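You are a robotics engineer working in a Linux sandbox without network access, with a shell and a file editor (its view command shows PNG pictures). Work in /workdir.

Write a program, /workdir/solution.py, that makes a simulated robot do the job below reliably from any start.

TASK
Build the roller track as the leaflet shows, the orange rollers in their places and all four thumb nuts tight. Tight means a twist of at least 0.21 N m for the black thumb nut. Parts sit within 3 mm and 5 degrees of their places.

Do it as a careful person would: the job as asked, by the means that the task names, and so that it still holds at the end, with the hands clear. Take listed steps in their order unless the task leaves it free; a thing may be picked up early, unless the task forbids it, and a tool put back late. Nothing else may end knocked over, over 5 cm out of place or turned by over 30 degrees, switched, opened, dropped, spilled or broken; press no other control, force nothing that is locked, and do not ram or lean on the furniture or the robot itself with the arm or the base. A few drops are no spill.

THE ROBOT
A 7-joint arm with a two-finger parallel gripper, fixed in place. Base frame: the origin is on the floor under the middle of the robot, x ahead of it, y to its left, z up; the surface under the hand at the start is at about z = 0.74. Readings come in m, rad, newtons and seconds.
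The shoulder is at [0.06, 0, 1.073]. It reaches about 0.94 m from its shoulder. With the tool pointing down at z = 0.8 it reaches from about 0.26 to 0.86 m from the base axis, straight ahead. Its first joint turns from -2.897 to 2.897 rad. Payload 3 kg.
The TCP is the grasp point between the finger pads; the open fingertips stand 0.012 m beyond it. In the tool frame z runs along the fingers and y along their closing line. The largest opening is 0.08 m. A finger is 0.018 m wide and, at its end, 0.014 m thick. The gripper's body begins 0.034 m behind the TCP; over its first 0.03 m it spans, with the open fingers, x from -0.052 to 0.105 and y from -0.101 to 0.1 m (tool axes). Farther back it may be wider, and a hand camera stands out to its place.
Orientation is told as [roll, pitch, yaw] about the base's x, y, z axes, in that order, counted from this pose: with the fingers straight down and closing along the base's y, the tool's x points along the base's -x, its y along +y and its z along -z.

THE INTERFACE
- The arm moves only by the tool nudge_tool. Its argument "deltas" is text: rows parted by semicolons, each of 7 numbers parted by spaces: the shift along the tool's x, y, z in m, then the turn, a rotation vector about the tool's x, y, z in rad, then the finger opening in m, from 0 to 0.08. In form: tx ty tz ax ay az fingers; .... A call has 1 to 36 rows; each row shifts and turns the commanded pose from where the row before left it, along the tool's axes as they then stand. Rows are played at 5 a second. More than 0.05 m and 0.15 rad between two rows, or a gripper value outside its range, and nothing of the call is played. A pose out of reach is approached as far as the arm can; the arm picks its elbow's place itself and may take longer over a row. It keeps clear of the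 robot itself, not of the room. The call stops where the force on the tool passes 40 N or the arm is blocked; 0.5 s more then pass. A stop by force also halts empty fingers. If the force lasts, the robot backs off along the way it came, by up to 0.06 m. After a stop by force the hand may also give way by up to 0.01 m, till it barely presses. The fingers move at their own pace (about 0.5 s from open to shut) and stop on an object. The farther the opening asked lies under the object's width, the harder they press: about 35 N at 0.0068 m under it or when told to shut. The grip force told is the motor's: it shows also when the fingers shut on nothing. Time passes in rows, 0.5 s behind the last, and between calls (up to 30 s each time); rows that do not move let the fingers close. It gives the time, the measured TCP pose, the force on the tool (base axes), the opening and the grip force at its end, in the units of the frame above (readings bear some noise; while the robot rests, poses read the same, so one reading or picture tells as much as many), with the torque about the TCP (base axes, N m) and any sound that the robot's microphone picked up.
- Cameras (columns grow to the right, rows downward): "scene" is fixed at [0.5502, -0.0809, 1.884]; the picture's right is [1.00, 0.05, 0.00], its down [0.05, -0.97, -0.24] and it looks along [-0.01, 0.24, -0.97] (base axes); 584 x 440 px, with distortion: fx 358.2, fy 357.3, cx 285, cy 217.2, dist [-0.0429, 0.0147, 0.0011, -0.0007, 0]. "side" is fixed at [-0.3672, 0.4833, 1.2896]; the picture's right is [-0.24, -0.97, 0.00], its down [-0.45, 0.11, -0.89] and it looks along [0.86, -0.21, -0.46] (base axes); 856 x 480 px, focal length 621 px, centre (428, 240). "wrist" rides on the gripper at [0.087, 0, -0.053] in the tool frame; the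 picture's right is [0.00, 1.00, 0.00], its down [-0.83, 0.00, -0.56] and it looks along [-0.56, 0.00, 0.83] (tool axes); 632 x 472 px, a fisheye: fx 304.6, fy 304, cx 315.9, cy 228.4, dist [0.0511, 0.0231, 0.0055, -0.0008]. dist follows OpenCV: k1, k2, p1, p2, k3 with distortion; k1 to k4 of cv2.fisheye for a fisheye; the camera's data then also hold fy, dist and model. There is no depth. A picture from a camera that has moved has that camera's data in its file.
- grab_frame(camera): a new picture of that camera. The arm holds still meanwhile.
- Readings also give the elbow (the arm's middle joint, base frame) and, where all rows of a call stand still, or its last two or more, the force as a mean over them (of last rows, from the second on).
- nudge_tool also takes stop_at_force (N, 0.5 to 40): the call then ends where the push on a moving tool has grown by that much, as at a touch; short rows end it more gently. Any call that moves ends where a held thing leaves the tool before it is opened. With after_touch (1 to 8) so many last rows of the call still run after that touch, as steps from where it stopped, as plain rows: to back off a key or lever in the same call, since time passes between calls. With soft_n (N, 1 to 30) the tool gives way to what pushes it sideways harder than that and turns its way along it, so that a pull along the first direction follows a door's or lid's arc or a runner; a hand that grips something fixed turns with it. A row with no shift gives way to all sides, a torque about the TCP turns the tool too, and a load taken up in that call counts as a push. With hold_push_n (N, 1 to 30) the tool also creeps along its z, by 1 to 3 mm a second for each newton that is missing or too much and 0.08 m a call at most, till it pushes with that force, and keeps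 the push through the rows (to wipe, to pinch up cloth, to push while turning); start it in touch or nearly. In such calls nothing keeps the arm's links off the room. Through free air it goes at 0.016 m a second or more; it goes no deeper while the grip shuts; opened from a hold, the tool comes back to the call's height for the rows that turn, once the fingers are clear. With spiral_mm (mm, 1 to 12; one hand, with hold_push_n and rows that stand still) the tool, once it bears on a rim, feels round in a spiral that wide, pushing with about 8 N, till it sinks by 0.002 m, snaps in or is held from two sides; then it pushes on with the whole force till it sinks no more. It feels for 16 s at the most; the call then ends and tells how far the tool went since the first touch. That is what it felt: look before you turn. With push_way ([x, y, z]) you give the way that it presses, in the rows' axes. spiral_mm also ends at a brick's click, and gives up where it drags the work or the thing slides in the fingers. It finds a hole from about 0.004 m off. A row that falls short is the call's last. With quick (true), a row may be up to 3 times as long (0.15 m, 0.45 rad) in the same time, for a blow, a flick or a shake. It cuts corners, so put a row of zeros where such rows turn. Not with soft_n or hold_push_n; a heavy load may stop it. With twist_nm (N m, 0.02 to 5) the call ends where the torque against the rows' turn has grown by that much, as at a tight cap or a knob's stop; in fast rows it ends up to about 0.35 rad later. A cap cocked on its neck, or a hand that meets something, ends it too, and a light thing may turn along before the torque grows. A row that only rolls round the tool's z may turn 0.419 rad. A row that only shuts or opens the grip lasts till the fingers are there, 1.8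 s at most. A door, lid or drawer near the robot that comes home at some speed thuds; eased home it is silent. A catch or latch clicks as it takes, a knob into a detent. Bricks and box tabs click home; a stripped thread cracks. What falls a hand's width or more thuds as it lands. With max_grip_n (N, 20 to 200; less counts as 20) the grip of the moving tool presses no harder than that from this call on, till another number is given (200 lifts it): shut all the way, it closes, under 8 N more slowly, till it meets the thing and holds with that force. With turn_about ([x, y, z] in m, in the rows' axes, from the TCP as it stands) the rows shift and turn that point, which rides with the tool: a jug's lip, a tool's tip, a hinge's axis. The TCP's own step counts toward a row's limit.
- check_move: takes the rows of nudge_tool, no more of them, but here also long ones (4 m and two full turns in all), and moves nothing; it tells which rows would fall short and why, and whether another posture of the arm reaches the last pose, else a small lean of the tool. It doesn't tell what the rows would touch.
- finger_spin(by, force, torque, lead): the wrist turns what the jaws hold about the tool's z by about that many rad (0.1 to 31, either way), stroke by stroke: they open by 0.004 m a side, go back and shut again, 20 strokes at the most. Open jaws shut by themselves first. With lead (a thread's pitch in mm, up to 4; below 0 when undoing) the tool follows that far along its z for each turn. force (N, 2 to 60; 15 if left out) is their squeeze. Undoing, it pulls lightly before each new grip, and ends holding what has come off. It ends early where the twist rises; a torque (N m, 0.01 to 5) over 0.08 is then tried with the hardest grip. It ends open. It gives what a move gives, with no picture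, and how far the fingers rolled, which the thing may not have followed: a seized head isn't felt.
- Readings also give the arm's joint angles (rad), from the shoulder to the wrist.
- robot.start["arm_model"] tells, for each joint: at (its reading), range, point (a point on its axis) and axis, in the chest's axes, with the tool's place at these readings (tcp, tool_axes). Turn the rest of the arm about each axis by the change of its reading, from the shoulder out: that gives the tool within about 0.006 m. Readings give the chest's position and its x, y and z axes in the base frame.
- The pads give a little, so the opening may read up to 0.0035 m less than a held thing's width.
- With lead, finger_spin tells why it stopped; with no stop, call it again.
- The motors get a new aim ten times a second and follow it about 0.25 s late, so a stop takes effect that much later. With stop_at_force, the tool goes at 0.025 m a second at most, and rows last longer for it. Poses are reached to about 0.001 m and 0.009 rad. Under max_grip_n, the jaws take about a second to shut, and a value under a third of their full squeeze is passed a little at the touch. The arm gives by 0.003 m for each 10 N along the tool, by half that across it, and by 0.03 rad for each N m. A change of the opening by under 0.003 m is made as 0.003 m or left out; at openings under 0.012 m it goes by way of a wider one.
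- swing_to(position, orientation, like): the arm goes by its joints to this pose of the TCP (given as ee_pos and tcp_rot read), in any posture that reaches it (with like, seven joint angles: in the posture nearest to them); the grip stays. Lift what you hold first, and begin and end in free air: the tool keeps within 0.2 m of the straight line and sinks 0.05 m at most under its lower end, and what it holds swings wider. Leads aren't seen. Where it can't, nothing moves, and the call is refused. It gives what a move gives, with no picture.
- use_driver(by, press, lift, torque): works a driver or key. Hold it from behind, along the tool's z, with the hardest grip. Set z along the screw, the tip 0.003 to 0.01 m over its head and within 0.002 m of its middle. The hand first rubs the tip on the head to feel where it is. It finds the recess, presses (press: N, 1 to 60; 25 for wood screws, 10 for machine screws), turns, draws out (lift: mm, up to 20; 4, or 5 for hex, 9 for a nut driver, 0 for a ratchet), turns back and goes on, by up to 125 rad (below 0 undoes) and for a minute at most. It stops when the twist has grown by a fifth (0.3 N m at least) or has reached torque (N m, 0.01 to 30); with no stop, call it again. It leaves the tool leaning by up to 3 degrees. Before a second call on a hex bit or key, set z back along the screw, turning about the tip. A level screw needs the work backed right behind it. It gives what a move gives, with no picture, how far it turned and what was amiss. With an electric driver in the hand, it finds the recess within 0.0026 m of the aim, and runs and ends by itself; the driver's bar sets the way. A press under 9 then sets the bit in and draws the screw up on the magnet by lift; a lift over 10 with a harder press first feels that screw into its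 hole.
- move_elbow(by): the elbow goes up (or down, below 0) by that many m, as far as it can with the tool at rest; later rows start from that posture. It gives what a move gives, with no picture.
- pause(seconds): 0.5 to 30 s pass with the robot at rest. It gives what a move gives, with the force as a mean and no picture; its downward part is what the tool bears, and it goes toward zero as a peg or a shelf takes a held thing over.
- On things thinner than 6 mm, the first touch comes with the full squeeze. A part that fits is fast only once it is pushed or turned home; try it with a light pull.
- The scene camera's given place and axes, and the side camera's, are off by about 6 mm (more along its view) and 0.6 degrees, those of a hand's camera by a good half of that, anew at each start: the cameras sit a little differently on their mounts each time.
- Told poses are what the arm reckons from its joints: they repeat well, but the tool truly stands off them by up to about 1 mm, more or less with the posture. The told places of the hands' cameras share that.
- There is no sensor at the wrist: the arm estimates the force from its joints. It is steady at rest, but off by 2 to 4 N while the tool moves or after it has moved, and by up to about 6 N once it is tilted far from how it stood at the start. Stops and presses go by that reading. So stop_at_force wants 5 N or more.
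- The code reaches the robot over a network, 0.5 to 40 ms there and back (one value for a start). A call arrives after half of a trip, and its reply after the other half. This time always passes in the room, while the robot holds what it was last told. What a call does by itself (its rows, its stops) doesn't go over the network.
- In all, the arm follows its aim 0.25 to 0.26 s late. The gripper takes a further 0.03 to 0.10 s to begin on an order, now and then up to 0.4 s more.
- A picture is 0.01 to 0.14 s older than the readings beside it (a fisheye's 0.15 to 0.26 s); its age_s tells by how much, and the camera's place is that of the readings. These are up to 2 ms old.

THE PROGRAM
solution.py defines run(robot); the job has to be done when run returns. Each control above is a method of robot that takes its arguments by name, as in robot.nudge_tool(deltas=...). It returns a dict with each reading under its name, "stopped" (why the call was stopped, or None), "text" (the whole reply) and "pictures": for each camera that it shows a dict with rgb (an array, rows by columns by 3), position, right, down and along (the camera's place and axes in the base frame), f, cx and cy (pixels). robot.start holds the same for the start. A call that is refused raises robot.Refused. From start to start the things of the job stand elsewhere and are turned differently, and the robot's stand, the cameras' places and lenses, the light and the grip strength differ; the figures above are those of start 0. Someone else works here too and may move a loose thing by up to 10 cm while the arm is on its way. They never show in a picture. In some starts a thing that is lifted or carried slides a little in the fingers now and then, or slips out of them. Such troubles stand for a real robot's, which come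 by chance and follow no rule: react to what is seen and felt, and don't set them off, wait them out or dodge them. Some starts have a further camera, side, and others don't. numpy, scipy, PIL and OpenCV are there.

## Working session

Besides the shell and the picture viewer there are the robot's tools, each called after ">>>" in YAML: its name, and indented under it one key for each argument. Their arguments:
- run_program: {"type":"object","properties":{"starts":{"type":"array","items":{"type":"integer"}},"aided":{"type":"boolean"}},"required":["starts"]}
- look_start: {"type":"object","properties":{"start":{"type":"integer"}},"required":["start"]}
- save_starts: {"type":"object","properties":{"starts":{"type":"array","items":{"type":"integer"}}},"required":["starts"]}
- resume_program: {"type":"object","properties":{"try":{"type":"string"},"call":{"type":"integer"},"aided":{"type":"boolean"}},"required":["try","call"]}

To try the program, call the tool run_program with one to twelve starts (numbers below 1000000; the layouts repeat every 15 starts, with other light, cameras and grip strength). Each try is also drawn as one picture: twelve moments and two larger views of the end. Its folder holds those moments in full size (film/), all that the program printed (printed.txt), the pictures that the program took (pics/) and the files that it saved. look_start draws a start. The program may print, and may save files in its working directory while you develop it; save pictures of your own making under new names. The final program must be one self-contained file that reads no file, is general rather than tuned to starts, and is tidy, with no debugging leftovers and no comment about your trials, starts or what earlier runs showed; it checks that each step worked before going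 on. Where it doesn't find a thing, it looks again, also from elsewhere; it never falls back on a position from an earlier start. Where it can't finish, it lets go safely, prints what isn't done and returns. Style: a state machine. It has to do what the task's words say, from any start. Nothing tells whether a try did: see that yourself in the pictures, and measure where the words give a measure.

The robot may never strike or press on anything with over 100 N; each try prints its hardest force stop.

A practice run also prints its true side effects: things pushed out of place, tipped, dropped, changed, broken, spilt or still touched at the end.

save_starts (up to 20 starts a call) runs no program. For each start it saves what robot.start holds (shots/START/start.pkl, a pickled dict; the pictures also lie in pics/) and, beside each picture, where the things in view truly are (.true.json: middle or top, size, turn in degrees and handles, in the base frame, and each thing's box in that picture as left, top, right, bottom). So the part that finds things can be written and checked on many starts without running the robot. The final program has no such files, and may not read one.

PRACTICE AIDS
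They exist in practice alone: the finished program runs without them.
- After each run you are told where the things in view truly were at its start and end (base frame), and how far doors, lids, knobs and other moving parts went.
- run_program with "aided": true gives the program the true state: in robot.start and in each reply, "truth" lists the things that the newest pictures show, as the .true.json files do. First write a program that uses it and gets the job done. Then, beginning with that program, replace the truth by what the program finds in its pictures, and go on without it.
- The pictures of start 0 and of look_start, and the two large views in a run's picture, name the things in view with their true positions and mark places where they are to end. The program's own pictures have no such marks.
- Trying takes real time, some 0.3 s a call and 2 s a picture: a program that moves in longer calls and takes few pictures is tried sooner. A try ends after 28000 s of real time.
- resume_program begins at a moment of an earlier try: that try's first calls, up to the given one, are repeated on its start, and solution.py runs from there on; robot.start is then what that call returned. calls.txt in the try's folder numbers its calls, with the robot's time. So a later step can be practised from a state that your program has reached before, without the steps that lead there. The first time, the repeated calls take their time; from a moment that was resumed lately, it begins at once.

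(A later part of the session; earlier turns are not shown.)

```bash
cd /workdir && cat src/d_arm.py src/e_map.py src/f_kinds.py src/g_survey.py
```

```text
# ------------------------------------------------------------------ moving the arm

ROW_SHIFT, ROW_TURN, ROWS_PER_CALL = 0.045, 0.14, 36
SHIFT_GRAIN, TURN_GRAIN = 0.0006, 0.005
WIDE = 0.08


def facing(tool):
    """The hand's yaw, counted on through the range of its last joint."""
    return bearing(tool) + wrist_turn(tool)


def between(start, goal, share):
    """A pose on the straight way between two, turning the way that the wrist can."""
    first, last = facing(start), facing(goal)
    a, b = turn(-Z * first) @ start[:3, :3], turn(-Z * last) @ goal[:3, :3]
    axes = turn(Z * (first + share * (last - first))) @ a @ turn(share * turn_of(a.T @ b))
    return pose(start[:3, 3] + share * (goal[:3, 3] - start[:3, 3]), axes)


def apart(a, b):
    """How far two poses differ, a tenth of a metre out from their origins."""
    return np.linalg.norm(a[:3, 3] - b[:3, 3]) + 0.1 * np.linalg.norm(a[:3, :3] - b[:3, :3]) / np.sqrt(2)


def steps_to(start, goal, shift=ROW_SHIFT, angle=ROW_TURN):
    """Evenly spaced poses after start, up to goal."""
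    marks = [between(start, goal, share) for share in np.linspace(0, 1, 9)]
    turning = 8 * max(np.linalg.norm(turn_of(a[:3, :3].T @ b[:3, :3])) for a, b in zip(marks, marks[1:]))
    count = int(max(np.linalg.norm(goal[:3, 3] - start[:3, 3]) / shift, turning / angle) - 1e-6) + 1
    return [between(start, goal, (k + 1) / count) for k in range(count)]


class Arm:
    """The robot's readings, and the pose and opening that it was last told to take."""

    def __init__(self, robot):
        self.robot = robot
        self.read(robot.start)
        self.aim = self.tool
        self.opening = WIDE
        self.mount = np.eye(4)

    def read(self, reply):
        self.tool = pose(reply["ee_pos"], Rotation.from_euler("xyz", reply["tcp_rot"]).as_matrix() @ FINGERS_DOWN)
        self.force = np.array(reply["force"], float)
        self.torque = np.array(reply["wrist_torque"], float)
        self.width = reply["width"]
        self.stopped = reply.get("stopped")
        self.text = reply.get("text", "")

    def play(self, poses, **options):
        """Goes through the poses, one a row. Tells whether nothing stopped it."""
        for first in range(0, len(poses), ROWS_PER_CALL):
            path = [self.aim, *poses[first:first + ROWS_PER_CALL]]
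            steps = [inverse(a) @ b for a, b in zip(path, path[1:])]
            steps = [np.r_[step[:3, 3], turn_of(step[:3, :3])] for step in steps]
            rows = [" ".join(f"{value:.6f}" for value in (*step, self.opening)) for step in steps]
            self.read(self.robot.nudge_tool(deltas="; ".join(rows), **options))
            self.aim = path[-1]
            if self.stopped:
                passed = [changed(a, share * step) for a, step in zip(path, steps) for share in np.linspace(0, 1, 21)]
                self.aim = min(passed, key=lambda a: apart(a, self.tool))
                if apart(self.aim, self.tool) > 0.004 or "now the measured one" in self.text:
                    self.aim = self.tool
                return False
            if "out of reach" in self.text:
                self.aim = self.tool
                return False
        return True

    def move(self, *goals, opening=None, shift=ROW_SHIFT, angle=ROW_TURN, rest=0, **options):
        """Goes straight from goal to goal, then stands still for rest rows."""
        if opening is not None:
            self.opening = opening
        poses = [self.aim]
        for goal in goals:
            poses += steps_to(poses[-1], goal, shift, angle)
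        return self.play(poses[1:] + [poses[-1]] * rest, **options)

    def settle(self, *goals, **options):
        """Moves through free air and comes to rest at the last goal, as exactly as the arm can."""
        for _ in range(3):
            if not self.move(*goals, rest=3, **options):
                return False
            shift = np.clip(self.aim[:3, 3] - self.tool[:3, 3], -SHIFT_GRAIN, SHIFT_GRAIN)
            twist = np.clip(turn_of(self.aim[:3, :3] @ self.tool[:3, :3].T), -TURN_GRAIN, TURN_GRAIN)
            self.aim = pose(self.tool[:3, 3] + shift, turn(twist) @ self.tool[:3, :3])
            goals = goals[-1:]
            if apart(self.aim, goals[0]) < 0.0003:
                break
        return True

    def feel_in(self):
        """Presses the held thing down lightly, and feels round for the way in."""
        self.move(rest=2, hold_push_n=8, spiral_mm=3, push_way=[float(value) for value in -self.aim[2, :3]])
        self.aim = self.tool

    def look(self):
        picture = self.robot.grab_frame(camera="wrist")["pictures"]["wrist"]
        return View(picture, self.mount, self.width)

# ------------------------------------------------------------------ maps of the table

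HALF_TURN = np.arange(0, 180, 3) * DEG


class Map:
    """A square of the room, as seen from straight above at one height."""

    def __init__(self, middle, half, cell):
        self.cell = cell
        self.corner = np.array(middle[:2]) - half
        steps = np.arange(int(2 * half / cell) + 1) * cell
        self.grid = np.stack(np.meshgrid(*(self.corner[:, None] + steps)), -1)

    def points(self, height):
        return np.dstack([self.grid, np.full(self.grid.shape[:2], height)])

    def layer(self, view, height):
        """The view's colours at each cell, and where it has any."""
        pixels = view.project(self.points(height))
        sight = self.points(height) - view.eye
        return view.colours(pixels), sample(view.clear, pixels) * (unit(sight)[..., 2] ** 4 / (sight ** 2).sum(-1)).astype(np.float32)

    def blend(self, views, height, feature):
        """A feature of the colours, as a mean over the views in which near and steep ones count most."""
        total = weight = 0
        for view in views:
            colours, seen = self.layer(view, height)
            total, weight = total + seen * feature(colours), weight + seen
        return total / np.maximum(weight, 1e-6)

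    def stencil(self, patches, yaw):
        """A filter from patches (x, y, length, width, weight), each of which gives its weighted mean."""
        size = int(max(np.hypot(abs(x) + a / 2, abs(y) + b / 2) for x, y, a, b, _ in patches) / self.cell) + 1
        u, v = np.meshgrid(*[np.arange(-size, size + 1) * self.cell] * 2)
        u, v = u * np.cos(yaw) + v * np.sin(yaw), v * np.cos(yaw) - u * np.sin(yaw)
        kernel = 0
        for x, y, length, width, weight in patches:
            patch = np.clip((length / 2 - abs(u - x)) / self.cell + 0.5, 0, 1)
            patch *= np.clip((width / 2 - abs(v - y)) / self.cell + 0.5, 0, 1)
            kernel = kernel + weight * patch / patch.sum()
        return kernel.astype(np.float32)

    def matches(self, feature, patches, height, least, spacing, most, yaws=HALF_TURN, within=1):
        """The poses, with their scores, at which the patches fit the feature best."""
        scores = np.array([cv2.filter2D(feature, -1, self.stencil(patches, yaw), borderType=cv2.BORDER_CONSTANT)
                           for yaw in yaws])
        best = scores.max(0) * within
        rows, columns = np.nonzero((best > least) & (best == maximum_filter(best, int(spacing / self.cell) * 2 + 1)))
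        found = [(float(best[r, c]), flat_pose([*self.grid[r, c], height], yaws[scores[:, r, c].argmax()]))
                 for r, c in zip(rows, columns)]
        return sorted(found, key=lambda match: -match[0])[:most]


def ramp(values, low, high):
    return np.clip((values - low) / (high - low), 0, 1)


def tints(colours):
    """The logarithms of red over green and of blue over green."""
    logs = np.log(colours + 4)
    return logs[..., 0] - logs[..., 1], logs[..., 2] - logs[..., 1]


def blueness(colours):
    red, blue = tints(colours)
    return ramp(blue - red, 0.45, 0.75) * ramp(colours[..., 2], 30, 50)


def find_frame(views):
    """The frame's pose, or None."""
    chart = Map(SHOULDER, 1.0, 0.005)
    patches = [(0, side * 0.103, 0.32, 0.03, 0.5) for side in (-1, 1)] + [(0, 0, 0.32, 0.1, -0.3)]
    blue = chart.blend(views, TABLE + FRAME_HEIGHT - BAR_DEPTH / 2, blueness)
    steps = step_grid(x=(0.027, 0.003), y=(0.012, 0.004), yaw=(3 * DEG, 1.5 * DEG))
    for _, rough in chart.matches(blue, patches, TABLE + FRAME_HEIGHT, 0.45, 0.1, 3):
        fits = []
        for guess in (rough, changed(rough, np.r_[0, 0, 0, Z * np.pi])):
            start = search_pose(views, frame_outline, guess, steps, 0.0015)
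            fits.append(fit_pose(views[-1:], frame_outline, guess, [0.03, 0.03, 0.01, 0.02, 0.02, 0.1], start=start))
        best = max(fits, key=lambda fit: 2 * fit.share() + fit.share(NOTCH_EDGE, SLOT_EDGE))
        if best.share() > 0.5:
            return best
    return None

# ------------------------------------------------------------------ kinds of parts, and the leaflet's plan

# Shades: the ranges of red tint, blue tint and brightness, each against the table top.
GREY_SHADE = (-0.30, -0.06), (0.00, 0.32), (1.4, 9.0)
WHITE_SHADE = (-0.30, -0.05), (-0.02, 0.32), (1.8, 9.0)
BLACK_SHADE = (-0.30, -0.10), (0.08, 0.35), (0.2, 0.85)
ORANGE_SHADE = (0.28, 0.62), (-0.90, -0.20), (1.0, 4.0)
YELLOW_SHADE = (-0.06, 0.15), (-2.50, -0.50), (1.2, 6.0)
RED_SHADE = (0.62, 1.50), (-0.60, 0.10), (0.2, 1.5)
WOOD_SHADE = (-0.02, 0.15), (-0.35, -0.12), (1.4, 3.5)
PAPER_SHADE = (-0.25, -0.08), (-0.25, 0.20), (2.0, 9.0)
TABLE_SHADE = (-0.06, 0.15), (-0.15, 0.08), (0.35, 1.7)
SKIN_STEP = 0.0014


def bar_patches(length, width):
    """A bar, with other colours along its sides and past its ends."""
    return [(0, 0, length, width, 1), *[(0, s * (width / 2 + 0.008), length, 0.006, -0.35) for s in (-1, 1)],
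            *[(s * (length / 2 + 0.012), 0, 0.018, width, -0.1) for s in (-1, 1)]]


def spot_patches(size):
    return [(0, 0, size, size, 1.25), (0, 0, 2.4 * size, 2.4 * size, -1.0)]


def turns(axis, degrees):
    return np.array([pose(axes=turn(axis * angle * DEG)) for angle in degrees])


def combined(firsts, seconds):
    return (firsts[:, None] @ seconds).reshape(-1, 4, 4)


@dataclass
class Shape:
    outline: object
    half: tuple          # half its extent
    skin: np.ndarray
    twins: np.ndarray    # the turns that leave it as it is
    patches: list        # how it looks on a map
    support: float       # how high over the table its tray, rack or board holds its underside
    postures: tuple = (np.eye(4),)   # the ways in which it may lie
    spins: tuple = (0.0,)            # turns about its z at which its outline differs


@dataclass
class Grip:
    """How a part is held and put in."""
    width: float         # as the jaws read it
    opening: float       # of the fingers before and after
    level: float         # the height over the part's middle that the fingers aim at
    back: float          # how far the TCP stays behind that
    give: float          # how much higher it may be taken, if something is in the way
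    tilts: tuple         # of the hand, in degrees
    offsets: tuple       # from the part's middle toward the camera
    mark: float          # the place along the part from which the camera can tell how it lies in the hand
    entry: float         # how far over its seat it begins to go in
    drop: float          # from how far over its seat it may be left to slide home
    leans: tuple = (0,)  # by how many degrees it may lean sideways as it goes in


@dataclass(eq=False)
class Kind:
    name: str
    shade: tuple
    shape: Shape
    grip: Grip = None

    @property
    def small(self):
        return self.shape.half[0] < 0.02


def plate_shape(outline, half, support):
    return Shape(outline, half, Box(np.eye(4), np.array(half)).skin(SKIN_STEP), turns(Z, (0, 180)),
                 bar_patches(2 * half[0], 2 * half[1] - 0.002), support)


ALL_ROUND = turns(Z, range(0, 360, 15))
ROLLER_SHAPE = Shape(roller_outline, (0.103, 0.014, 0.014),
                     np.concatenate([cylinder_skin(X, 0.014, 0.089, SKIN_STEP), cylinder_skin(X, 0.004, 0.103, SKIN_STEP)]),
                     combined(turns(Z, (0, 180)), turns(X, range(-25, 26, 5))), bar_patches(0.17, 0.024), 0.012)
ROLLER_GRIP = Grip(0.0271, 0.032, 0.0, 0.003, 0.003, (-20, -10, 0, 8, 15), (0, 0.012, 0.025, 0.04, 0.06), 0.088, 0.010, 0.003)
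NUT_SKIN = np.concatenate([cylinder_skin(Z, 0.0149, 0.0053, SKIN_STEP) + Z * 0.0037, cylinder_skin(Z, 0.007, 0.009, SKIN_STEP)])
PLATE_TILTS = (-28, -20, -10, 0, 8, 15, 25)

GREY_ROLLER = Kind("grey roller", GREY_SHADE, ROLLER_SHAPE, ROLLER_GRIP)
ORANGE_ROLLER = Kind("orange roller", ORANGE_SHADE, ROLLER_SHAPE, ROLLER_GRIP)
END_STOP = Kind("end stop", RED_SHADE, plate_shape(stop_outline, (0.114, 0.004, 0.0375), 0.006),
                Grip(0.0079, 0.024, 0.025, 0.0, 0.004, PLATE_TILTS, (0, 0.015, 0.03, 0.045, 0.06, 0.075, 0.088, 0.098), 0.116, 0.028, 0.015))
KEEPER = Kind("keeper", GREY_SHADE, plate_shape(keeper_outline, (0.145, 0.011, 0.003), 0.014),
              Grip(0.0215, 0.032, 0.0, 0.006, 0.005, PLATE_TILTS, (0, 0.022, 0.033, 0.044), 0.117, 0.054, 0.042, (0, -4, 4, -7, 7)))
RAIL = Kind("rail", YELLOW_SHADE, plate_shape(rail_outline, (0.145, 0.011, 0.006), 0.014),
            Grip(0.0215, 0.034, 0.0, 0.008, 0.003, PLATE_TILTS, (0, 0.015, 0.03, 0.045, 0.06, 0.085), 0.117, 0.026, 0.014, (0, -3, 3, -6, 6)))
SPACER = Kind("spacer", WHITE_SHADE,
              Shape(spacer_outline, (0.009, 0.009, 0.011), cylinder_skin(Z, 0.009, 0.011, SKIN_STEP),
                    combined(turns(X, (0, 180)), ALL_ROUND), spot_patches(0.017), 0.008,
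                    (np.eye(4), *combined(turns(Z, range(0, 180, 23)), turns(Y, [90])))),
              Grip(0.017, 0.030, 0.0, 0.005, 0.009, (-60, -50, -20, -15, -8, 0, 10, 20, 30, 70), (0,), 0.0, 0.048, 0.036))
NUT = Kind("thumb nut", BLACK_SHADE,
           Shape(nut_outline, (0.014, 0.014, 0.009), NUT_SKIN, ALL_ROUND,
                 spot_patches(0.024), 0.008, (np.eye(4), *combined(turns(Z, range(0, 360, 30)), turns(Y, [38]))),
                 (0.0, -15 * DEG, 15 * DEG)),
           Grip(0.028, 0.040, 0.0035, 0.003, 0.006, (-40, -30, -20, -15, -8, 0, 10, 20, 30, 40), (0,), 0.0, 0.0067, 0.001))
BOARD = Kind("peg board", WOOD_SHADE, plate_shape(board_outline, (0.182, 0.022, 0.004), 0.0))
PEGS = np.concatenate([cylinder_skin(Z, 0.0035, 0.0045, SKIN_STEP) + [x, 0, 0.0085] for x in 0.048 * np.arange(-3.5, 4)])

SHELVES = [pose([-0.031, y, 0.011]) for y in (-0.03, 0.03)]   # where keepers can wait, on top of the rollers

THREAD_PITCH = 0.00125
THREAD_LENGTH = 0.0073   # a nut slips onto its stud as far as this over where it is tight


@dataclass(eq=False)
class Part:
    kind: Kind
    pose: np.ndarray
    is_seat: bool = False    # it stands for the place where such a part is to go

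    def at(self, carrier):
        return Part(self.kind, carrier @ self.pose, self.is_seat)

    @property
    def box(self):
        return Box(self.pose, np.array(self.kind.shape.half))

    @property
    def solid(self):
        """The box that hides what lies behind the part."""
        return Box(self.pose, self.box.half - (0.014 * X if self.kind.shape is ROLLER_SHAPE else 0))

    @property
    def skin(self):
        return apply(self.pose, self.kind.shape.skin)

    @property
    def ends(self):
        """The points at which it goes into its seat."""
        return apply(self.pose, np.outer([0] if self.kind.small else [-0.1, 0.1], X))

    def covers(self, other):
        """Whether the two are of one kind and in one place, as seen from above."""
        return self.kind is other.kind and gap(self.pose[:3, 3], other.pose[:3, 3]) < 0.012

    def distance(self, other):
        """How far its ends lie from those of another part, at the most."""
        return min(np.linalg.norm(self.ends - ends, axis=1).max() for ends in (other.ends, other.ends[::-1]))


def leaflet_steps():
    """The leaflet's steps in their order, each as the seats that it fills, in the frame's axes."""
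    def on_bars(kind, height):
        return [Part(kind, pose([-0.009, y, height]), True) for y in (-0.103, 0.103)]

    def on_studs(kind, height):
        return [Part(kind, pose(stud + Z * height), True) for stud in STUDS]

    rollers = [Part(ORANGE_ROLLER if k in (4, 6) else GREY_ROLLER, flat_pose([x, 0, -0.006], np.pi / 2), True)
               for k, x in enumerate(NOTCHES)]
    return [rollers, [Part(END_STOP, flat_pose([SLOT, 0, 0.0095], np.pi / 2), True)], on_bars(KEEPER, 0.003),
            on_studs(SPACER, 0.017), on_bars(RAIL, 0.034), on_studs(NUT, 0.049 + THREAD_LENGTH)]



# ------------------------------------------------------------------ finding things

def likeness(shade, table):
    """A function that tells, from 0 to 1, how well colours fit a shade."""
    def feature(colours):
        (red, blue), (table_red, table_blue) = tints(colours), tints(table)
        values = red - table_red, blue - table_blue, colours[..., 1] / table[1]
        result = np.float32(1)
        for value, (low, high), soft in zip(values, shade, (0.05, 0.07, 0.25 * shade[2][0])):
            result = result * ramp(value, low - soft, low) * ramp(-value, -high - soft, -high)
        return result
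    return feature


def nearest_views(views, place, count):
    seeing = [view for view in views if view.sees(place[None])[0]]
    return sorted(seeing, key=lambda view: np.linalg.norm(view.eye - place))[:count]


def refit(views, part, spread, steps=None):
    """Fits a part near its pose, starting from there and from the best of some steps away."""
    shape = part.kind.shape
    starts = [np.zeros(6)] + ([] if steps is None else [search_pose(views[:3], shape.outline, part.pose, steps)])
    spread = np.r_[spread[:5], 0.5 * (len(shape.spins) > 1) if part.kind.small else spread[5]]
    best = max((fit_pose(views, shape.outline, part.pose, spread, (4, 2.5, 1.5, 1.5), start + np.r_[0, 0, 0, Z * spin])
                for start in starts for spin in shape.spins), key=Fit.quality)
    if part.kind.small:
        best.pose[:3, :3] = turn_between(part.pose[:3, 2], best.pose[:3, 2]) @ part.pose[:3, :3]
    return best


def at_rest(part):
    """The part, set level on the table or on its support, if it nearly lies so. Otherwise the very same part."""
    up = part.pose[:3, 2]
    on_side = part.kind is SPACER and abs(up[2]) < 0.25
    goal = unit(up * [1, 1, 0]) if on_side else Z * np.sign(up[2])
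    level = Part(part.kind, pose(part.pose[:3, 3], turn_between(up, goal) @ part.pose[:3, :3]))
    fall = min(level.skin[:, 2].min() - TABLE - np.array([0, part.kind.shape.support]), key=abs)
    if abs(fall) < 0.003 and (on_side or abs(up[2]) > np.cos((9 if part.kind.small else 1.5) * DEG)):
        return Part(part.kind, raised(level.pose, -fall))
    return part


class Survey:
    """Pictures of the table from several places, and what can be found in them."""

    def __init__(self, views, middle, table):
        self.views = views
        self.table = table
        self.chart = Map(middle, 0.75, 0.003)
        bare = cv2.erode((self.shown(TABLE_SHADE, TABLE) > 0.7).astype(np.uint8), np.ones((3, 3)))
        patches = cv2.findContours(bare, cv2.RETR_EXTERNAL, cv2.CHAIN_APPROX_SIMPLE)[0]
        hull = cv2.convexHull(np.concatenate([patch for patch in patches if cv2.contourArea(patch) > 200]))
        self.top = cv2.dilate(cv2.fillConvexPoly(np.zeros(bare.shape, np.float32), hull, 1), np.ones((3, 3)))
        self.top *= np.linalg.norm(self.chart.grid - SHOULDER[:2], axis=-1) < 0.95

    def shown(self, shade, height):
        return self.chart.blend(self.views, height, likeness(shade, self.table))

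    def leave_out(self, boxes):
        self.views = [view.without(boxes) for view in self.views]

    def fit(self, kind, rough):
        """The best fit of a thing near a place where its shade shows."""
        views = nearest_views(self.views, rough[:3, 3], 5)
        if kind.small:
            steps = step_grid(x=(0.004, 0.002), y=(0.004, 0.002), z=(0.004, 0.004))
            spread = [0.006, 0.006, 0.006, 0.15, 0.15, 0]
        else:
            steps = step_grid(x=(0.009, 0.003), y=(0.009, 0.003), z=(0.015, 0.005), yaw=(1.5 * DEG, 1.5 * DEG))
            spread = [0.01, 0.01, 0.015, 0.01, 0.05, 0.05]
        fits = []
        for posture in kind.shape.postures if len(views) > 1 else ():
            fits.append(refit(views, Part(kind, rough @ posture), spread, steps))
            if fits[-1].quality() > 0.9:
                break
        return max(fits, key=Fit.quality, default=None)

    def find(self, kind, count, lift=0.0):
        """Up to count things of a kind that lie about this much higher than usual."""
        height = TABLE + kind.shape.support * (0.4 if kind.small else 1) + kind.shape.half[2] + lift
        feature = self.shown(kind.shade, height + 0.6 * kind.shape.half[2])
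        spots = self.chart.matches(feature, kind.shape.patches, height, 0.3, 0.015, count + 4,
                                   [0.0] if kind.small else HALF_TURN, self.top)
        found = []
        for score, rough in spots:
            fit = self.fit(kind, rough) if len(found) < count else None
            if fit and fit.quality() + 0.3 * score > 0.79 and all(gap(fit.pose[:3, 3], part.pose[:3, 3]) > 0.015 for part in found):
                found.append(at_rest(Part(kind, fit.pose)))
        return found

    def find_leaflet(self, frame):
        """The box that holds the leaflet, which leans behind the frame, or None."""
        away = frame[:3, 1] * np.sign(frame[:3, 1] @ (frame[:3, 3] - SHOULDER))
        patches = [(0, 0.02, 0.42, 0.03, 1), (0, -0.01, 0.42, 0.016, -0.7), *[(x, 0.02, 0.03, 0.03, -0.15) for x in (-0.23, 0.23)]]
        yaws = np.arctan2(-away[0], away[1]) + np.arange(-44, 45, 2) * DEG
        for _, rough in self.chart.matches(self.shown(PAPER_SHADE, TABLE + 0.005), patches, TABLE, 0.4, 0.1, 3, yaws, self.top):
            fit = fit_pose(self.views, leaflet_outline, rough @ turns(X, [-30])[0], [0.02, 0.02, 0.01, 0.1, 0.001, 0.05],
                           (14, 10, 6, 4, 2, 1.5))
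            if fit.share() > 0.4:
                return Box.spanning((-0.212, 0.212), (-0.001, 0.26), (-0.008, 0.31)).at(fit.pose)
        return None

    def find_wood(self):
        """The cells that show the tray or the rack."""
        wood = (self.shown(WOOD_SHADE, TABLE + 0.012) * self.top > 0.5).astype(np.uint8)
        wood = cv2.morphologyEx(cv2.morphologyEx(wood, cv2.MORPH_OPEN, np.ones((2, 2))), cv2.MORPH_CLOSE, np.ones((13, 13)))
        return self.chart.points(TABLE)[wood > 0]
```

```bash
cd /workdir && cat src/h_plan.py src/i_measure.py
```

```text
# ------------------------------------------------------------------ choosing how to take and to put each part

# Margins round the fingers, from tight to roomy, each with what it costs to have no more than that.
MARGINS = ((-0.003, 14.0), (0.0, 6.0), (0.002, 2.0), (0.005, 0.0))
WRIST_RANGE = (-1.85, 3.45)
LEAST_REACH = 0.006
TRAVEL_FLOOR = TABLE + 0.125


@cache
def hand_skin(opening, margin):
    """Points on the hand, in the tool's axes, with a margin round it."""
    fingers = [Box.spanning((-0.009 - margin, 0.009 + margin), (0, 0.014), (-0.034, FINGERTIP)).skin(0.003)]
    fingers[0][:, 1] += opening / 2 + margin + np.interp(fingers[0][:, 2], (-0.023, -0.006), (0.012, 0))
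    fingers.append(fingers[0] * [1, -1, 1])
    body = [box.grown(margin + 0.003).skin(0.008 if box.half[2] < 0.03 else 0.03) for box in HAND_BODY + HAND_FITTINGS]
    return np.concatenate(fingers + body).astype(np.float32)


class Relief:
    """The height of whatever stands on the table, millimetre by millimetre, round a place."""
    SIZE = 600

    def __init__(self, middle, points):
        self.corner = (middle[:2] - self.SIZE / 2000).astype(np.float32)
        self.heights = np.full((self.SIZE, self.SIZE), TABLE, np.float32)
        cells = np.rint((points[:, :2] - self.corner) * 1000).astype(int)
        inside = ((cells > 0) & (cells < self.SIZE - 1)).all(1)
        np.maximum.at(self.heights, tuple(cells[inside].T), points[inside, 2].astype(np.float32))
        self.heights = cv2.morphologyEx(self.heights, cv2.MORPH_CLOSE, np.ones((3, 3)))

    def overlap(self, tools, skin):
        """How far each of the tool's poses would have to rise for these points of the hand to be clear."""
        depths = []
        for tool in tools.astype(np.float32):
            x, y, z = tool[:3, :3] @ skin.T + tool[:3, 3:]
            cells = [np.clip((values - start) * 1000 + 0.5, 0, self.SIZE - 1).astype(int) for values, start in zip((x, y), self.corner)]
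            depths.append((self.heights[tuple(cells)] - z).max())
        return np.maximum(np.array(depths) + 0.0015, 0)


def awkwardness(tools):
    """A cost for each pose of the tool, infinite where the arm can't take it."""
    slant = np.arccos(np.clip(-tools[..., 2, 2], -1, 1))
    reach, twist = reach_left(tools), wrist_turn(tools)
    cramp = 0.27 - np.linalg.norm(wrist_of(tools)[..., :2], axis=-1)
    possible = (reach > LEAST_REACH) & (cramp < 0.06) & (twist > WRIST_RANGE[0]) & (twist < WRIST_RANGE[1]) & (slant < 72 * DEG)
    cost = (slant / (20 * DEG)) ** 2 + (np.maximum(0.025 - reach, 0) / 0.008) ** 2 + (np.maximum(cramp, 0) / 0.025) ** 2
    return np.where(possible, cost + (tools[..., 2, 1] / 0.1) ** 2 + 0.1 * (twist - 0.4) ** 2, np.inf)


def rate(tools, relief, opening, give):
    """The cost of each pose of the tool among the things round it, and how far it is best raised, by give at most."""
    base = awkwardness(tools)
    costs, rises, needed = np.full(len(tools), np.inf), np.zeros(len(tools)), np.where(np.isfinite(base), 0, np.inf)
    for margin, penalty in MARGINS:
        open_ = needed <= give
        needed[open_] = np.maximum(needed[open_], relief.overlap(tools[open_], hand_skin(opening, margin)))
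        total = np.where(needed <= give, base + penalty + 4 * needed / give, np.inf)
        costs, rises = np.minimum(total, costs), np.where(total < costs, needed, rises)
    return costs, rises


@cache
def holds_of(kind):
    """The poses of the tool in a part's own axes in which it can be held, and a cost for each."""
    grip, holds, costs = kind.grip, [], []
    for tilt, offset in product(grip.tilts, grip.offsets):
        axes = hand_axes(0, tilt * DEG)
        hold = pose([-offset, 0, grip.level] - grip.back * axes[:, 2], axes)
        if min(box.at(hold).distance(kind.shape.skin).min() for box in HAND_BODY + HAND_FITTINGS) > 0.005:
            _, down, along = apply(inverse(hold @ CAMERA_IN_HAND), [-grip.mark, 0, kind.shape.half[2]])
            holds.append(hold)
            costs.append((offset / 0.04) ** 2 + 8 * (np.arctan2(-down, along) > 37 * DEG))
    return np.array(holds), np.array(costs)


@dataclass
class Plan:
    """One part's way into its seat."""
    part: Part
    seat: Part           # in the frame's axes
    twin: np.ndarray     # the turn of the part that the hold is counted from
    goal: np.ndarray     # the twin of the seat that it is put into, in the frame's axes
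    hold: np.ndarray     # the tool's pose in the part's axes
    short: float         # how far over its seat it is let go

    @property
    def kind(self):
        return self.part.kind

    @property
    def lying(self):
        return self.part.pose @ self.twin

    @property
    def grasp(self):
        return self.lying @ self.hold


@dataclass
class Stroke:
    """How the hand turns a nut: its tilt, and its yaws at the start and at the end."""
    nut: Part            # where it is once tight
    tilt: float
    first: float
    last: float

    def tool(self, yaw, left):
        """The tool's pose while the nut has this angle left to go."""
        axes = hand_axes(yaw, self.tilt)
        return pose(self.nut.pose[:3, 3] + Z * (0.005 + max(left, 0) * THREAD_PITCH / (2 * np.pi)) - 0.003 * axes[:, 2], axes)

    def path(self, last, step, left):
        return [self.tool(yaw, left) for yaw in np.linspace(self.first, last, int((self.first - last) / step) + 2)[1:]]


class Bench:
    """What is known of the things on the table."""

    def __init__(self, frame):
        self.frame = frame
        self.steps = leaflet_steps()
        self.filled = []
        self.loose = []
        self.boards = []
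        self.leaflet = None
        self.wood = np.zeros((0, 3))
        self.shunned = []    # poses of the tool that have failed

    def free_seats(self):
        """The seats that the step at hand has yet to fill."""
        left = ([seat for seat in step if seat not in self.filled] for step in self.steps)
        return next((seats for seats in left if seats), [])

    def missing(self, kind):
        return sum(seat.kind is kind and seat not in self.filled for step in self.steps for seat in step)

    def fitted(self):
        """The parts that are in their seats."""
        return [Part(seat.kind, self.frame @ raised(seat.pose, -THREAD_LENGTH * (seat.kind is NUT))) for seat in self.filled]

    def frame_boxes(self):
        return [box.at(self.frame) for box in BARS + STUD_BOXES + CROSS_BARS]

    def fixed_points(self):
        points = [box.skin(SKIN_STEP) for box in self.frame_boxes()] + [part.skin for part in self.fitted() + self.boards]
        points += [apply(board.pose, PEGS) for board in self.boards]
        if self.leaflet:
            skin = self.leaflet.skin(0.002)
            points.append(skin[apply(inverse(self.leaflet.pose), skin)[:, 1] < -0.1])
        return np.concatenate(points)

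    def relief(self, fixed, thing):
        """The relief round a part or a seat, without the part itself. Small parts beside the tray or the rack keep off their rims."""
        place = thing.pose[:3, 3]
        beside = thing.kind.small and np.linalg.norm(self.wood[:, :2] - place[:2], axis=1).min(initial=1) > 0.006
        wood = self.wood + Z * (0.033 if beside else 0.006)
        return Relief(place, np.concatenate([fixed, wood, *[part.skin for part in self.loose if not part.covers(thing)]]))

    def best_twins(self, fixed, thing, holds):
        """For each hold of a part or in a seat: the least cost, the twin that has it, and how far the tool is raised."""
        grip = thing.kind.grip
        give, leans = (grip.drop, grip.leans) if thing.is_seat else (grip.give, (0,))
        twins = combined(turns(X, leans), thing.kind.shape.twins)
        tools = thing.pose @ combined(twins, holds)
        costs, rises = rate(tools, self.relief(fixed, thing), grip.opening, give)
        costs += np.repeat(np.abs(leans), len(costs) // len(leans))
        for failed in self.shunned:
            costs += 15 * (np.linalg.norm(tools - failed, axis=(1, 2)) < 0.3) * (np.linalg.norm((tools - failed)[:, :, 3], axis=1) < 0.015)
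        costs, rises = costs.reshape(len(twins), -1), rises.reshape(len(twins), -1)
        return costs.min(0), twins[costs.argmin(0)], rises[costs.argmin(0), np.arange(len(holds))]

    def best_plan(self, parts, seats):
        """Shares the parts out among the seats, and gives the easiest of these moves, or None."""
        fixed = self.fixed_points()
        takes = [self.best_twins(fixed, part, holds_of(part.kind)[0]) for part in parts]
        puts = [self.best_twins(fixed, seat.at(self.frame), holds_of(seat.kind)[0]) for seat in seats]
        costs, picks = np.full((len(parts), len(seats)), 1000.0), {}
        for (i, part), (k, seat) in product(enumerate(parts), enumerate(seats)):
            if part.kind is seat.kind and not any(other.covers(seat.at(self.frame)) for other in parts if other is not part):
                totals = takes[i][0] + puts[k][0] + holds_of(part.kind)[1]
                costs[i, k], picks[i, k] = min(totals.min(), 1000), totals.argmin()
        pairs = [pair for pair in zip(*linear_sum_assignment(costs)) if costs[pair] < 1000]
        if not pairs:
            return None
        i, k = min(pairs, key=lambda pair: costs[pair])
        part, seat, (_, twins, rises), (_, goals, shorts), h = parts[i], seats[k], takes[i], puts[k], picks[i, k]
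        lying, rise = part.pose @ twins[h], rises[h] if seat.is_seat else max(rises[h], shorts[h])
        hold = shifted(holds_of(part.kind)[0][h], rise * lying[2, :3])
        return Plan(part, seat, twins[h], seat.pose @ goals[h], hold, max(shorts[h] - rise, 0))

    def choose(self):
        """The next move. A keeper that the end stop would put out of the hand's reach is first laid on the rollers."""
        seats = self.free_seats()
        if seats[0].kind is END_STOP:
            later = np.concatenate([self.fixed_points(), seats[0].at(self.frame).skin])
            shut_in = [part for part in self.loose if part.kind is KEEPER and gap(part.pose[:3, 3], self.frame[:3, 3]) > 0.1
                       and (self.best_twins(later, part, holds_of(KEEPER)[0])[0] + holds_of(KEEPER)[1]).min() > 6]
            shelves = [Part(KEEPER, shelf) for shelf in SHELVES
                       if all(gap((self.frame @ shelf)[:3, 3], part.pose[:3, 3]) > 0.045 for part in self.loose)]
            plan = shut_in and self.best_plan(shut_in, shelves)
            if plan:
                return plan
        return self.best_plan([part for part in self.loose if any(seat.kind is part.kind for seat in seats)], seats)

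    def stroke(self, seat):
        """The longest stroke that a nut has room for, or None."""
        nut = Part(NUT, self.frame @ raised(seat.pose, -THREAD_LENGTH))
        relief, strokes = self.relief(self.fixed_points(), nut), []
        yaws = bearing(pose(nut.pose[:3, 3])) + np.arange(*WRIST_RANGE, 0.1)
        for tilt in np.array([0, -10, 10, -18, 18, -25, 25]) * DEG:
            tools = np.array([Stroke(nut, tilt, yaw, yaw).tool(yaw, 0) for yaw in yaws])
            free = np.isfinite(awkwardness(tools)) & (relief.overlap(tools, hand_skin(NUT.grip.opening, 0.002)) < 0.001)
            for low, end in np.flatnonzero(np.diff(np.r_[0, free, 0])).reshape(-1, 2):
                spare = max(end - 1 - low - 32, 0) // 2
                strokes.append(Stroke(nut, tilt, yaws[end - 1 - spare], yaws[low + spare]))
        best = max(strokes, key=lambda stroke: (stroke.first - stroke.last) * (1 - abs(stroke.tilt)), default=None)
        return best if best and best.first - best.last > 0.4 else None

    def route(self, start, goal, skin):
        """Waypoints that carry these points of the tool over everything on the table and past the leaflet."""
        def nearer(tool, by):
            return shifted(tool, -by * heading(bearing(tool)))

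        ends = aloft(start, skin), aloft(goal, skin)
        for pull in (0, 0.04, 0.08, 0.12, 0.16):
            spare = [np.clip(np.linalg.norm(wrist_of(end)[:2]) - 0.4, 0, pull) for end in ends]
            way = [nearer(end, by) for end, by in zip(ends, spare)]
            between_ = steps_to(*way)[:-1]
            room = min([self.leaflet.distance(apply(tool, skin)).min() for tool in between_ if self.leaflet], default=1)
            if room > 0.02 and all(reach_left(tool) > 0.003 for tool in between_):
                break
        return [ends[0], *way, ends[1], goal]


def aloft(tool, skin):
    """The tool's pose, raised till these points of it are over everything that lies on the table."""
    return raised(tool, max(TRAVEL_FLOOR - apply(tool, skin)[:, 2].min(), 0))


def way_out(tool):
    """The steepest way up that keeps the open fingers off the thing between them."""
    return unit(Z - tool[2, 1] * tool[:3, 1])


# ------------------------------------------------------------------ measuring with the wrist camera

# Places for the camera: along the frame and out from it, the height over the table, and the turn in degrees.
SURVEY_SPOTS = [*[(along, -0.18, 0.36, 0) for along in (0.38, 0.19, 0, -0.19, -0.38)], (-0.36, -0.04, 0.34, 0),
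                (-0.15, -0.03, 0.28, 90), (0, -0.12, 0.26, 0), (0.15, -0.03, 0.28, -90), (0.36, -0.04, 0.34, 0)]
LONG_STEPS = step_grid(x=(0.009, 0.003), y=(0.008, 0.002), yaw=(3 * DEG, 1.5 * DEG))
SMALL_STEPS = step_grid(x=(0.008, 0.002), y=(0.008, 0.002), z=(0.002, 0.002))


def viewpoint(eye, yaw):
    """The tool's pose that brings the camera to a place, or as near to it as the arm goes."""
    axes = hand_axes(yaw, 12 * DEG)
    tool = pose(eye - axes @ CAMERA_IN_HAND[:3, 3], axes)
    while reach_left(tool) < 0.015:
        tool = shifted(tool, -0.01 * heading(bearing(tool)))
    while gap(tool[:3, 3], SHOULDER) < 0.3:
        tool = shifted(tool, 0.01 * heading(bearing(tool)))
    return tool


def survey_poses(frame, start, number):
    """A round of viewpoints that begins on the side of start. Each round differs from the one before."""
    out = frame[:3, 1] * np.sign(frame[:3, 1] @ (frame[:3, 3] - SHOULDER))
    side = np.sign((start[:3, 3] - frame[:3, 3]) @ np.cross(Z, out) + 1e-9)
    along = side * np.cross(Z, out)
    middle = frame[:3, 3] - Z * FRAME_HEIGHT + 0.05 * np.sin(2.4 * number) * along + 0.03 * np.sin(4.1 * number) * (out + Z)
    return [viewpoint(middle + a * along + b * out + height * Z, np.arctan2(out[1], out[0]) + side * angle * DEG)
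            for a, b, height, angle in SURVEY_SPOTS]


def level_frame(frame):
    return flat_pose([*frame[:2, 3], TABLE + FRAME_HEIGHT], yaw_of(frame))


def table_colour(views, frame):
    """The colour of the table top, where it shows between the bars of the empty frame."""
    points = apply(frame, list(product((-0.07, -0.03, 0.01, 0.05), (-0.05, 0, 0.05), [-FRAME_HEIGHT])))
    return np.median(np.concatenate([view.colours(view.project(points)[None])[0][view.sees(points)] for view in views]), 0)


def take_stock(bench, survey):
    """Finds the things round the frame, and the parts that are still to go in."""
    survey.leave_out([box.grown(0.002) for box in bench.frame_boxes() + [part.box for part in bench.fitted()]])
    bench.leaflet = survey.find_leaflet(bench.frame) or bench.leaflet
    survey.leave_out([bench.leaflet] if bench.leaflet else [])
    bench.boards = survey.find(BOARD, 1)
    bench.wood = survey.find_wood()
    for board in bench.boards:
        bench.wood = bench.wood[board.box.distance(bench.wood) > 0.008]
    bench.loose = []
    for kind in (END_STOP, RAIL, ORANGE_ROLLER, KEEPER, GREY_ROLLER, SPACER, NUT):
        found = survey.find(kind, bench.missing(kind))
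        survey.leave_out([part.box for part in found])
        bench.loose += found


def track_outline(seats, eye):
    """The edges of the frame, of its studs, and of the parts in these seats."""
    edges = [frame_outline(eye)]
    edges += [Edges.flanks(eye - stud, Z, (0.001, 0.05), 0.004, 16, ANY, STUD_EDGE).at(pose(stud)) for stud in STUDS]
    edges += [seat.kind.shape.outline(apply(inverse(seat.pose), eye)).at(seat.pose) for seat in seats]
    owners = np.repeat(np.arange(len(edges)), [len(some.points) for some in edges])
    edges = Edges.joined(edges)
    edges.group = np.where(owners > len(STUDS), PART_EDGE, edges.group)
    solids = [(0, bar) for bar in BARS] + list(enumerate(STUD_BOXES + [seat.solid for seat in seats], 1))
    return edges.only(~np.any([box.blocks(eye, edges.points) & (owners != owner) for owner, box in solids], 0))


def fit_frame(views, frame, seats):
    """The pose of the frame with parts in these seats, or None if it isn't near where it was."""
    fit = fit_pose(views, partial(track_outline, seats), frame, [0.002, 0.002, 0.0004, 0.001, 0.001, 0.008])
    return level_frame(fit.pose) if fit.share() > 0.55 else None


def fit_lying(views, part):
    """The part as these pictures show it, or None if it isn't near where it was."""
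    if part.kind.small:
        fit = refit(views, part, [0.005, 0.005, 0.0005, 0.05, 0.05, 0], SMALL_STEPS)
    else:
        fit = refit(views, part, [0.005, 0.005, 0.003, 0.005, 0.01, 0.03], LONG_STEPS)
    found = Part(part.kind, fit.pose)
    resting = at_rest(found)
    if resting is not found:
        level = abs(resting.pose[2, :3])
        found.pose = refit(views, resting, np.r_[0.002 * (1 - level), 0.02 * level]).pose
    return found if fit.quality() > 0.5 else None


def fit_held(view, held, lifted):
    """The part between the pads, in the tool's axes, or None. Once lifted, it may have slid or swung there."""
    part, closing = held.at(view.tool), view.tool[:3, 1]
    if part.kind.small:
        fit = refit([view], part, [0.002, 0.0007, 0.002, 0.005, 0.02, 0], step_grid(x=(0.003, 0.0015), z=(0.006, 0.0015)))
        # One picture hardly tells how far off so small a thing is, so the step is taken the likeliest way.
        step, across = fit.pose[:3, 3] - part.pose[:3, 3], unit(np.cross(closing, part.pose[:3, 3] - view.eye))
        way = across * np.square([0.3, 0.3, 1] if lifted else [1, 1, 0.3])
        fit.pose[:3, 3] = part.pose[:3, 3] + closing * (step @ closing) + way * (step @ across) / (way @ across)
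    else:
        fit = refit([view], part, [0.003, 0.0007, 0.0001, 0.001, 0.001, 0.002])
        steps = step_grid(x=(0.012, 0.003), z=(0.008, 0.002), pitch=(16 * DEG, 2 * DEG))
        pivot = inverse(held.pose)[:3, 3]
        steps[:, :3] += pivot - Rotation.from_rotvec(steps[:, 3:]).apply(pivot)
        slid = refit([view], part, [0.005, 0.0007, 0.005, 0.001, 0.05, 0.002], steps)
        fit = slid if slid.quality() > fit.quality() + 0.1 else fit
    return Part(part.kind, inverse(view.tool) @ fit.pose) if fit.quality() > 0.5 else None


def fit_seated(views, seat):
    """The part that lies in or near a seat, or None."""
    spread = [0.002, 0.002, 0.004, 0.05 if seat.kind.small else 0.01, 0.05, 0.015]
    fit = refit(views, seat, spread, step_grid(x=(0.002, 0.002), y=(0.002, 0.002), z=(0.012, 0.002)))
    return Part(seat.kind, fit.pose) if fit.quality() > 0.5 else None
```

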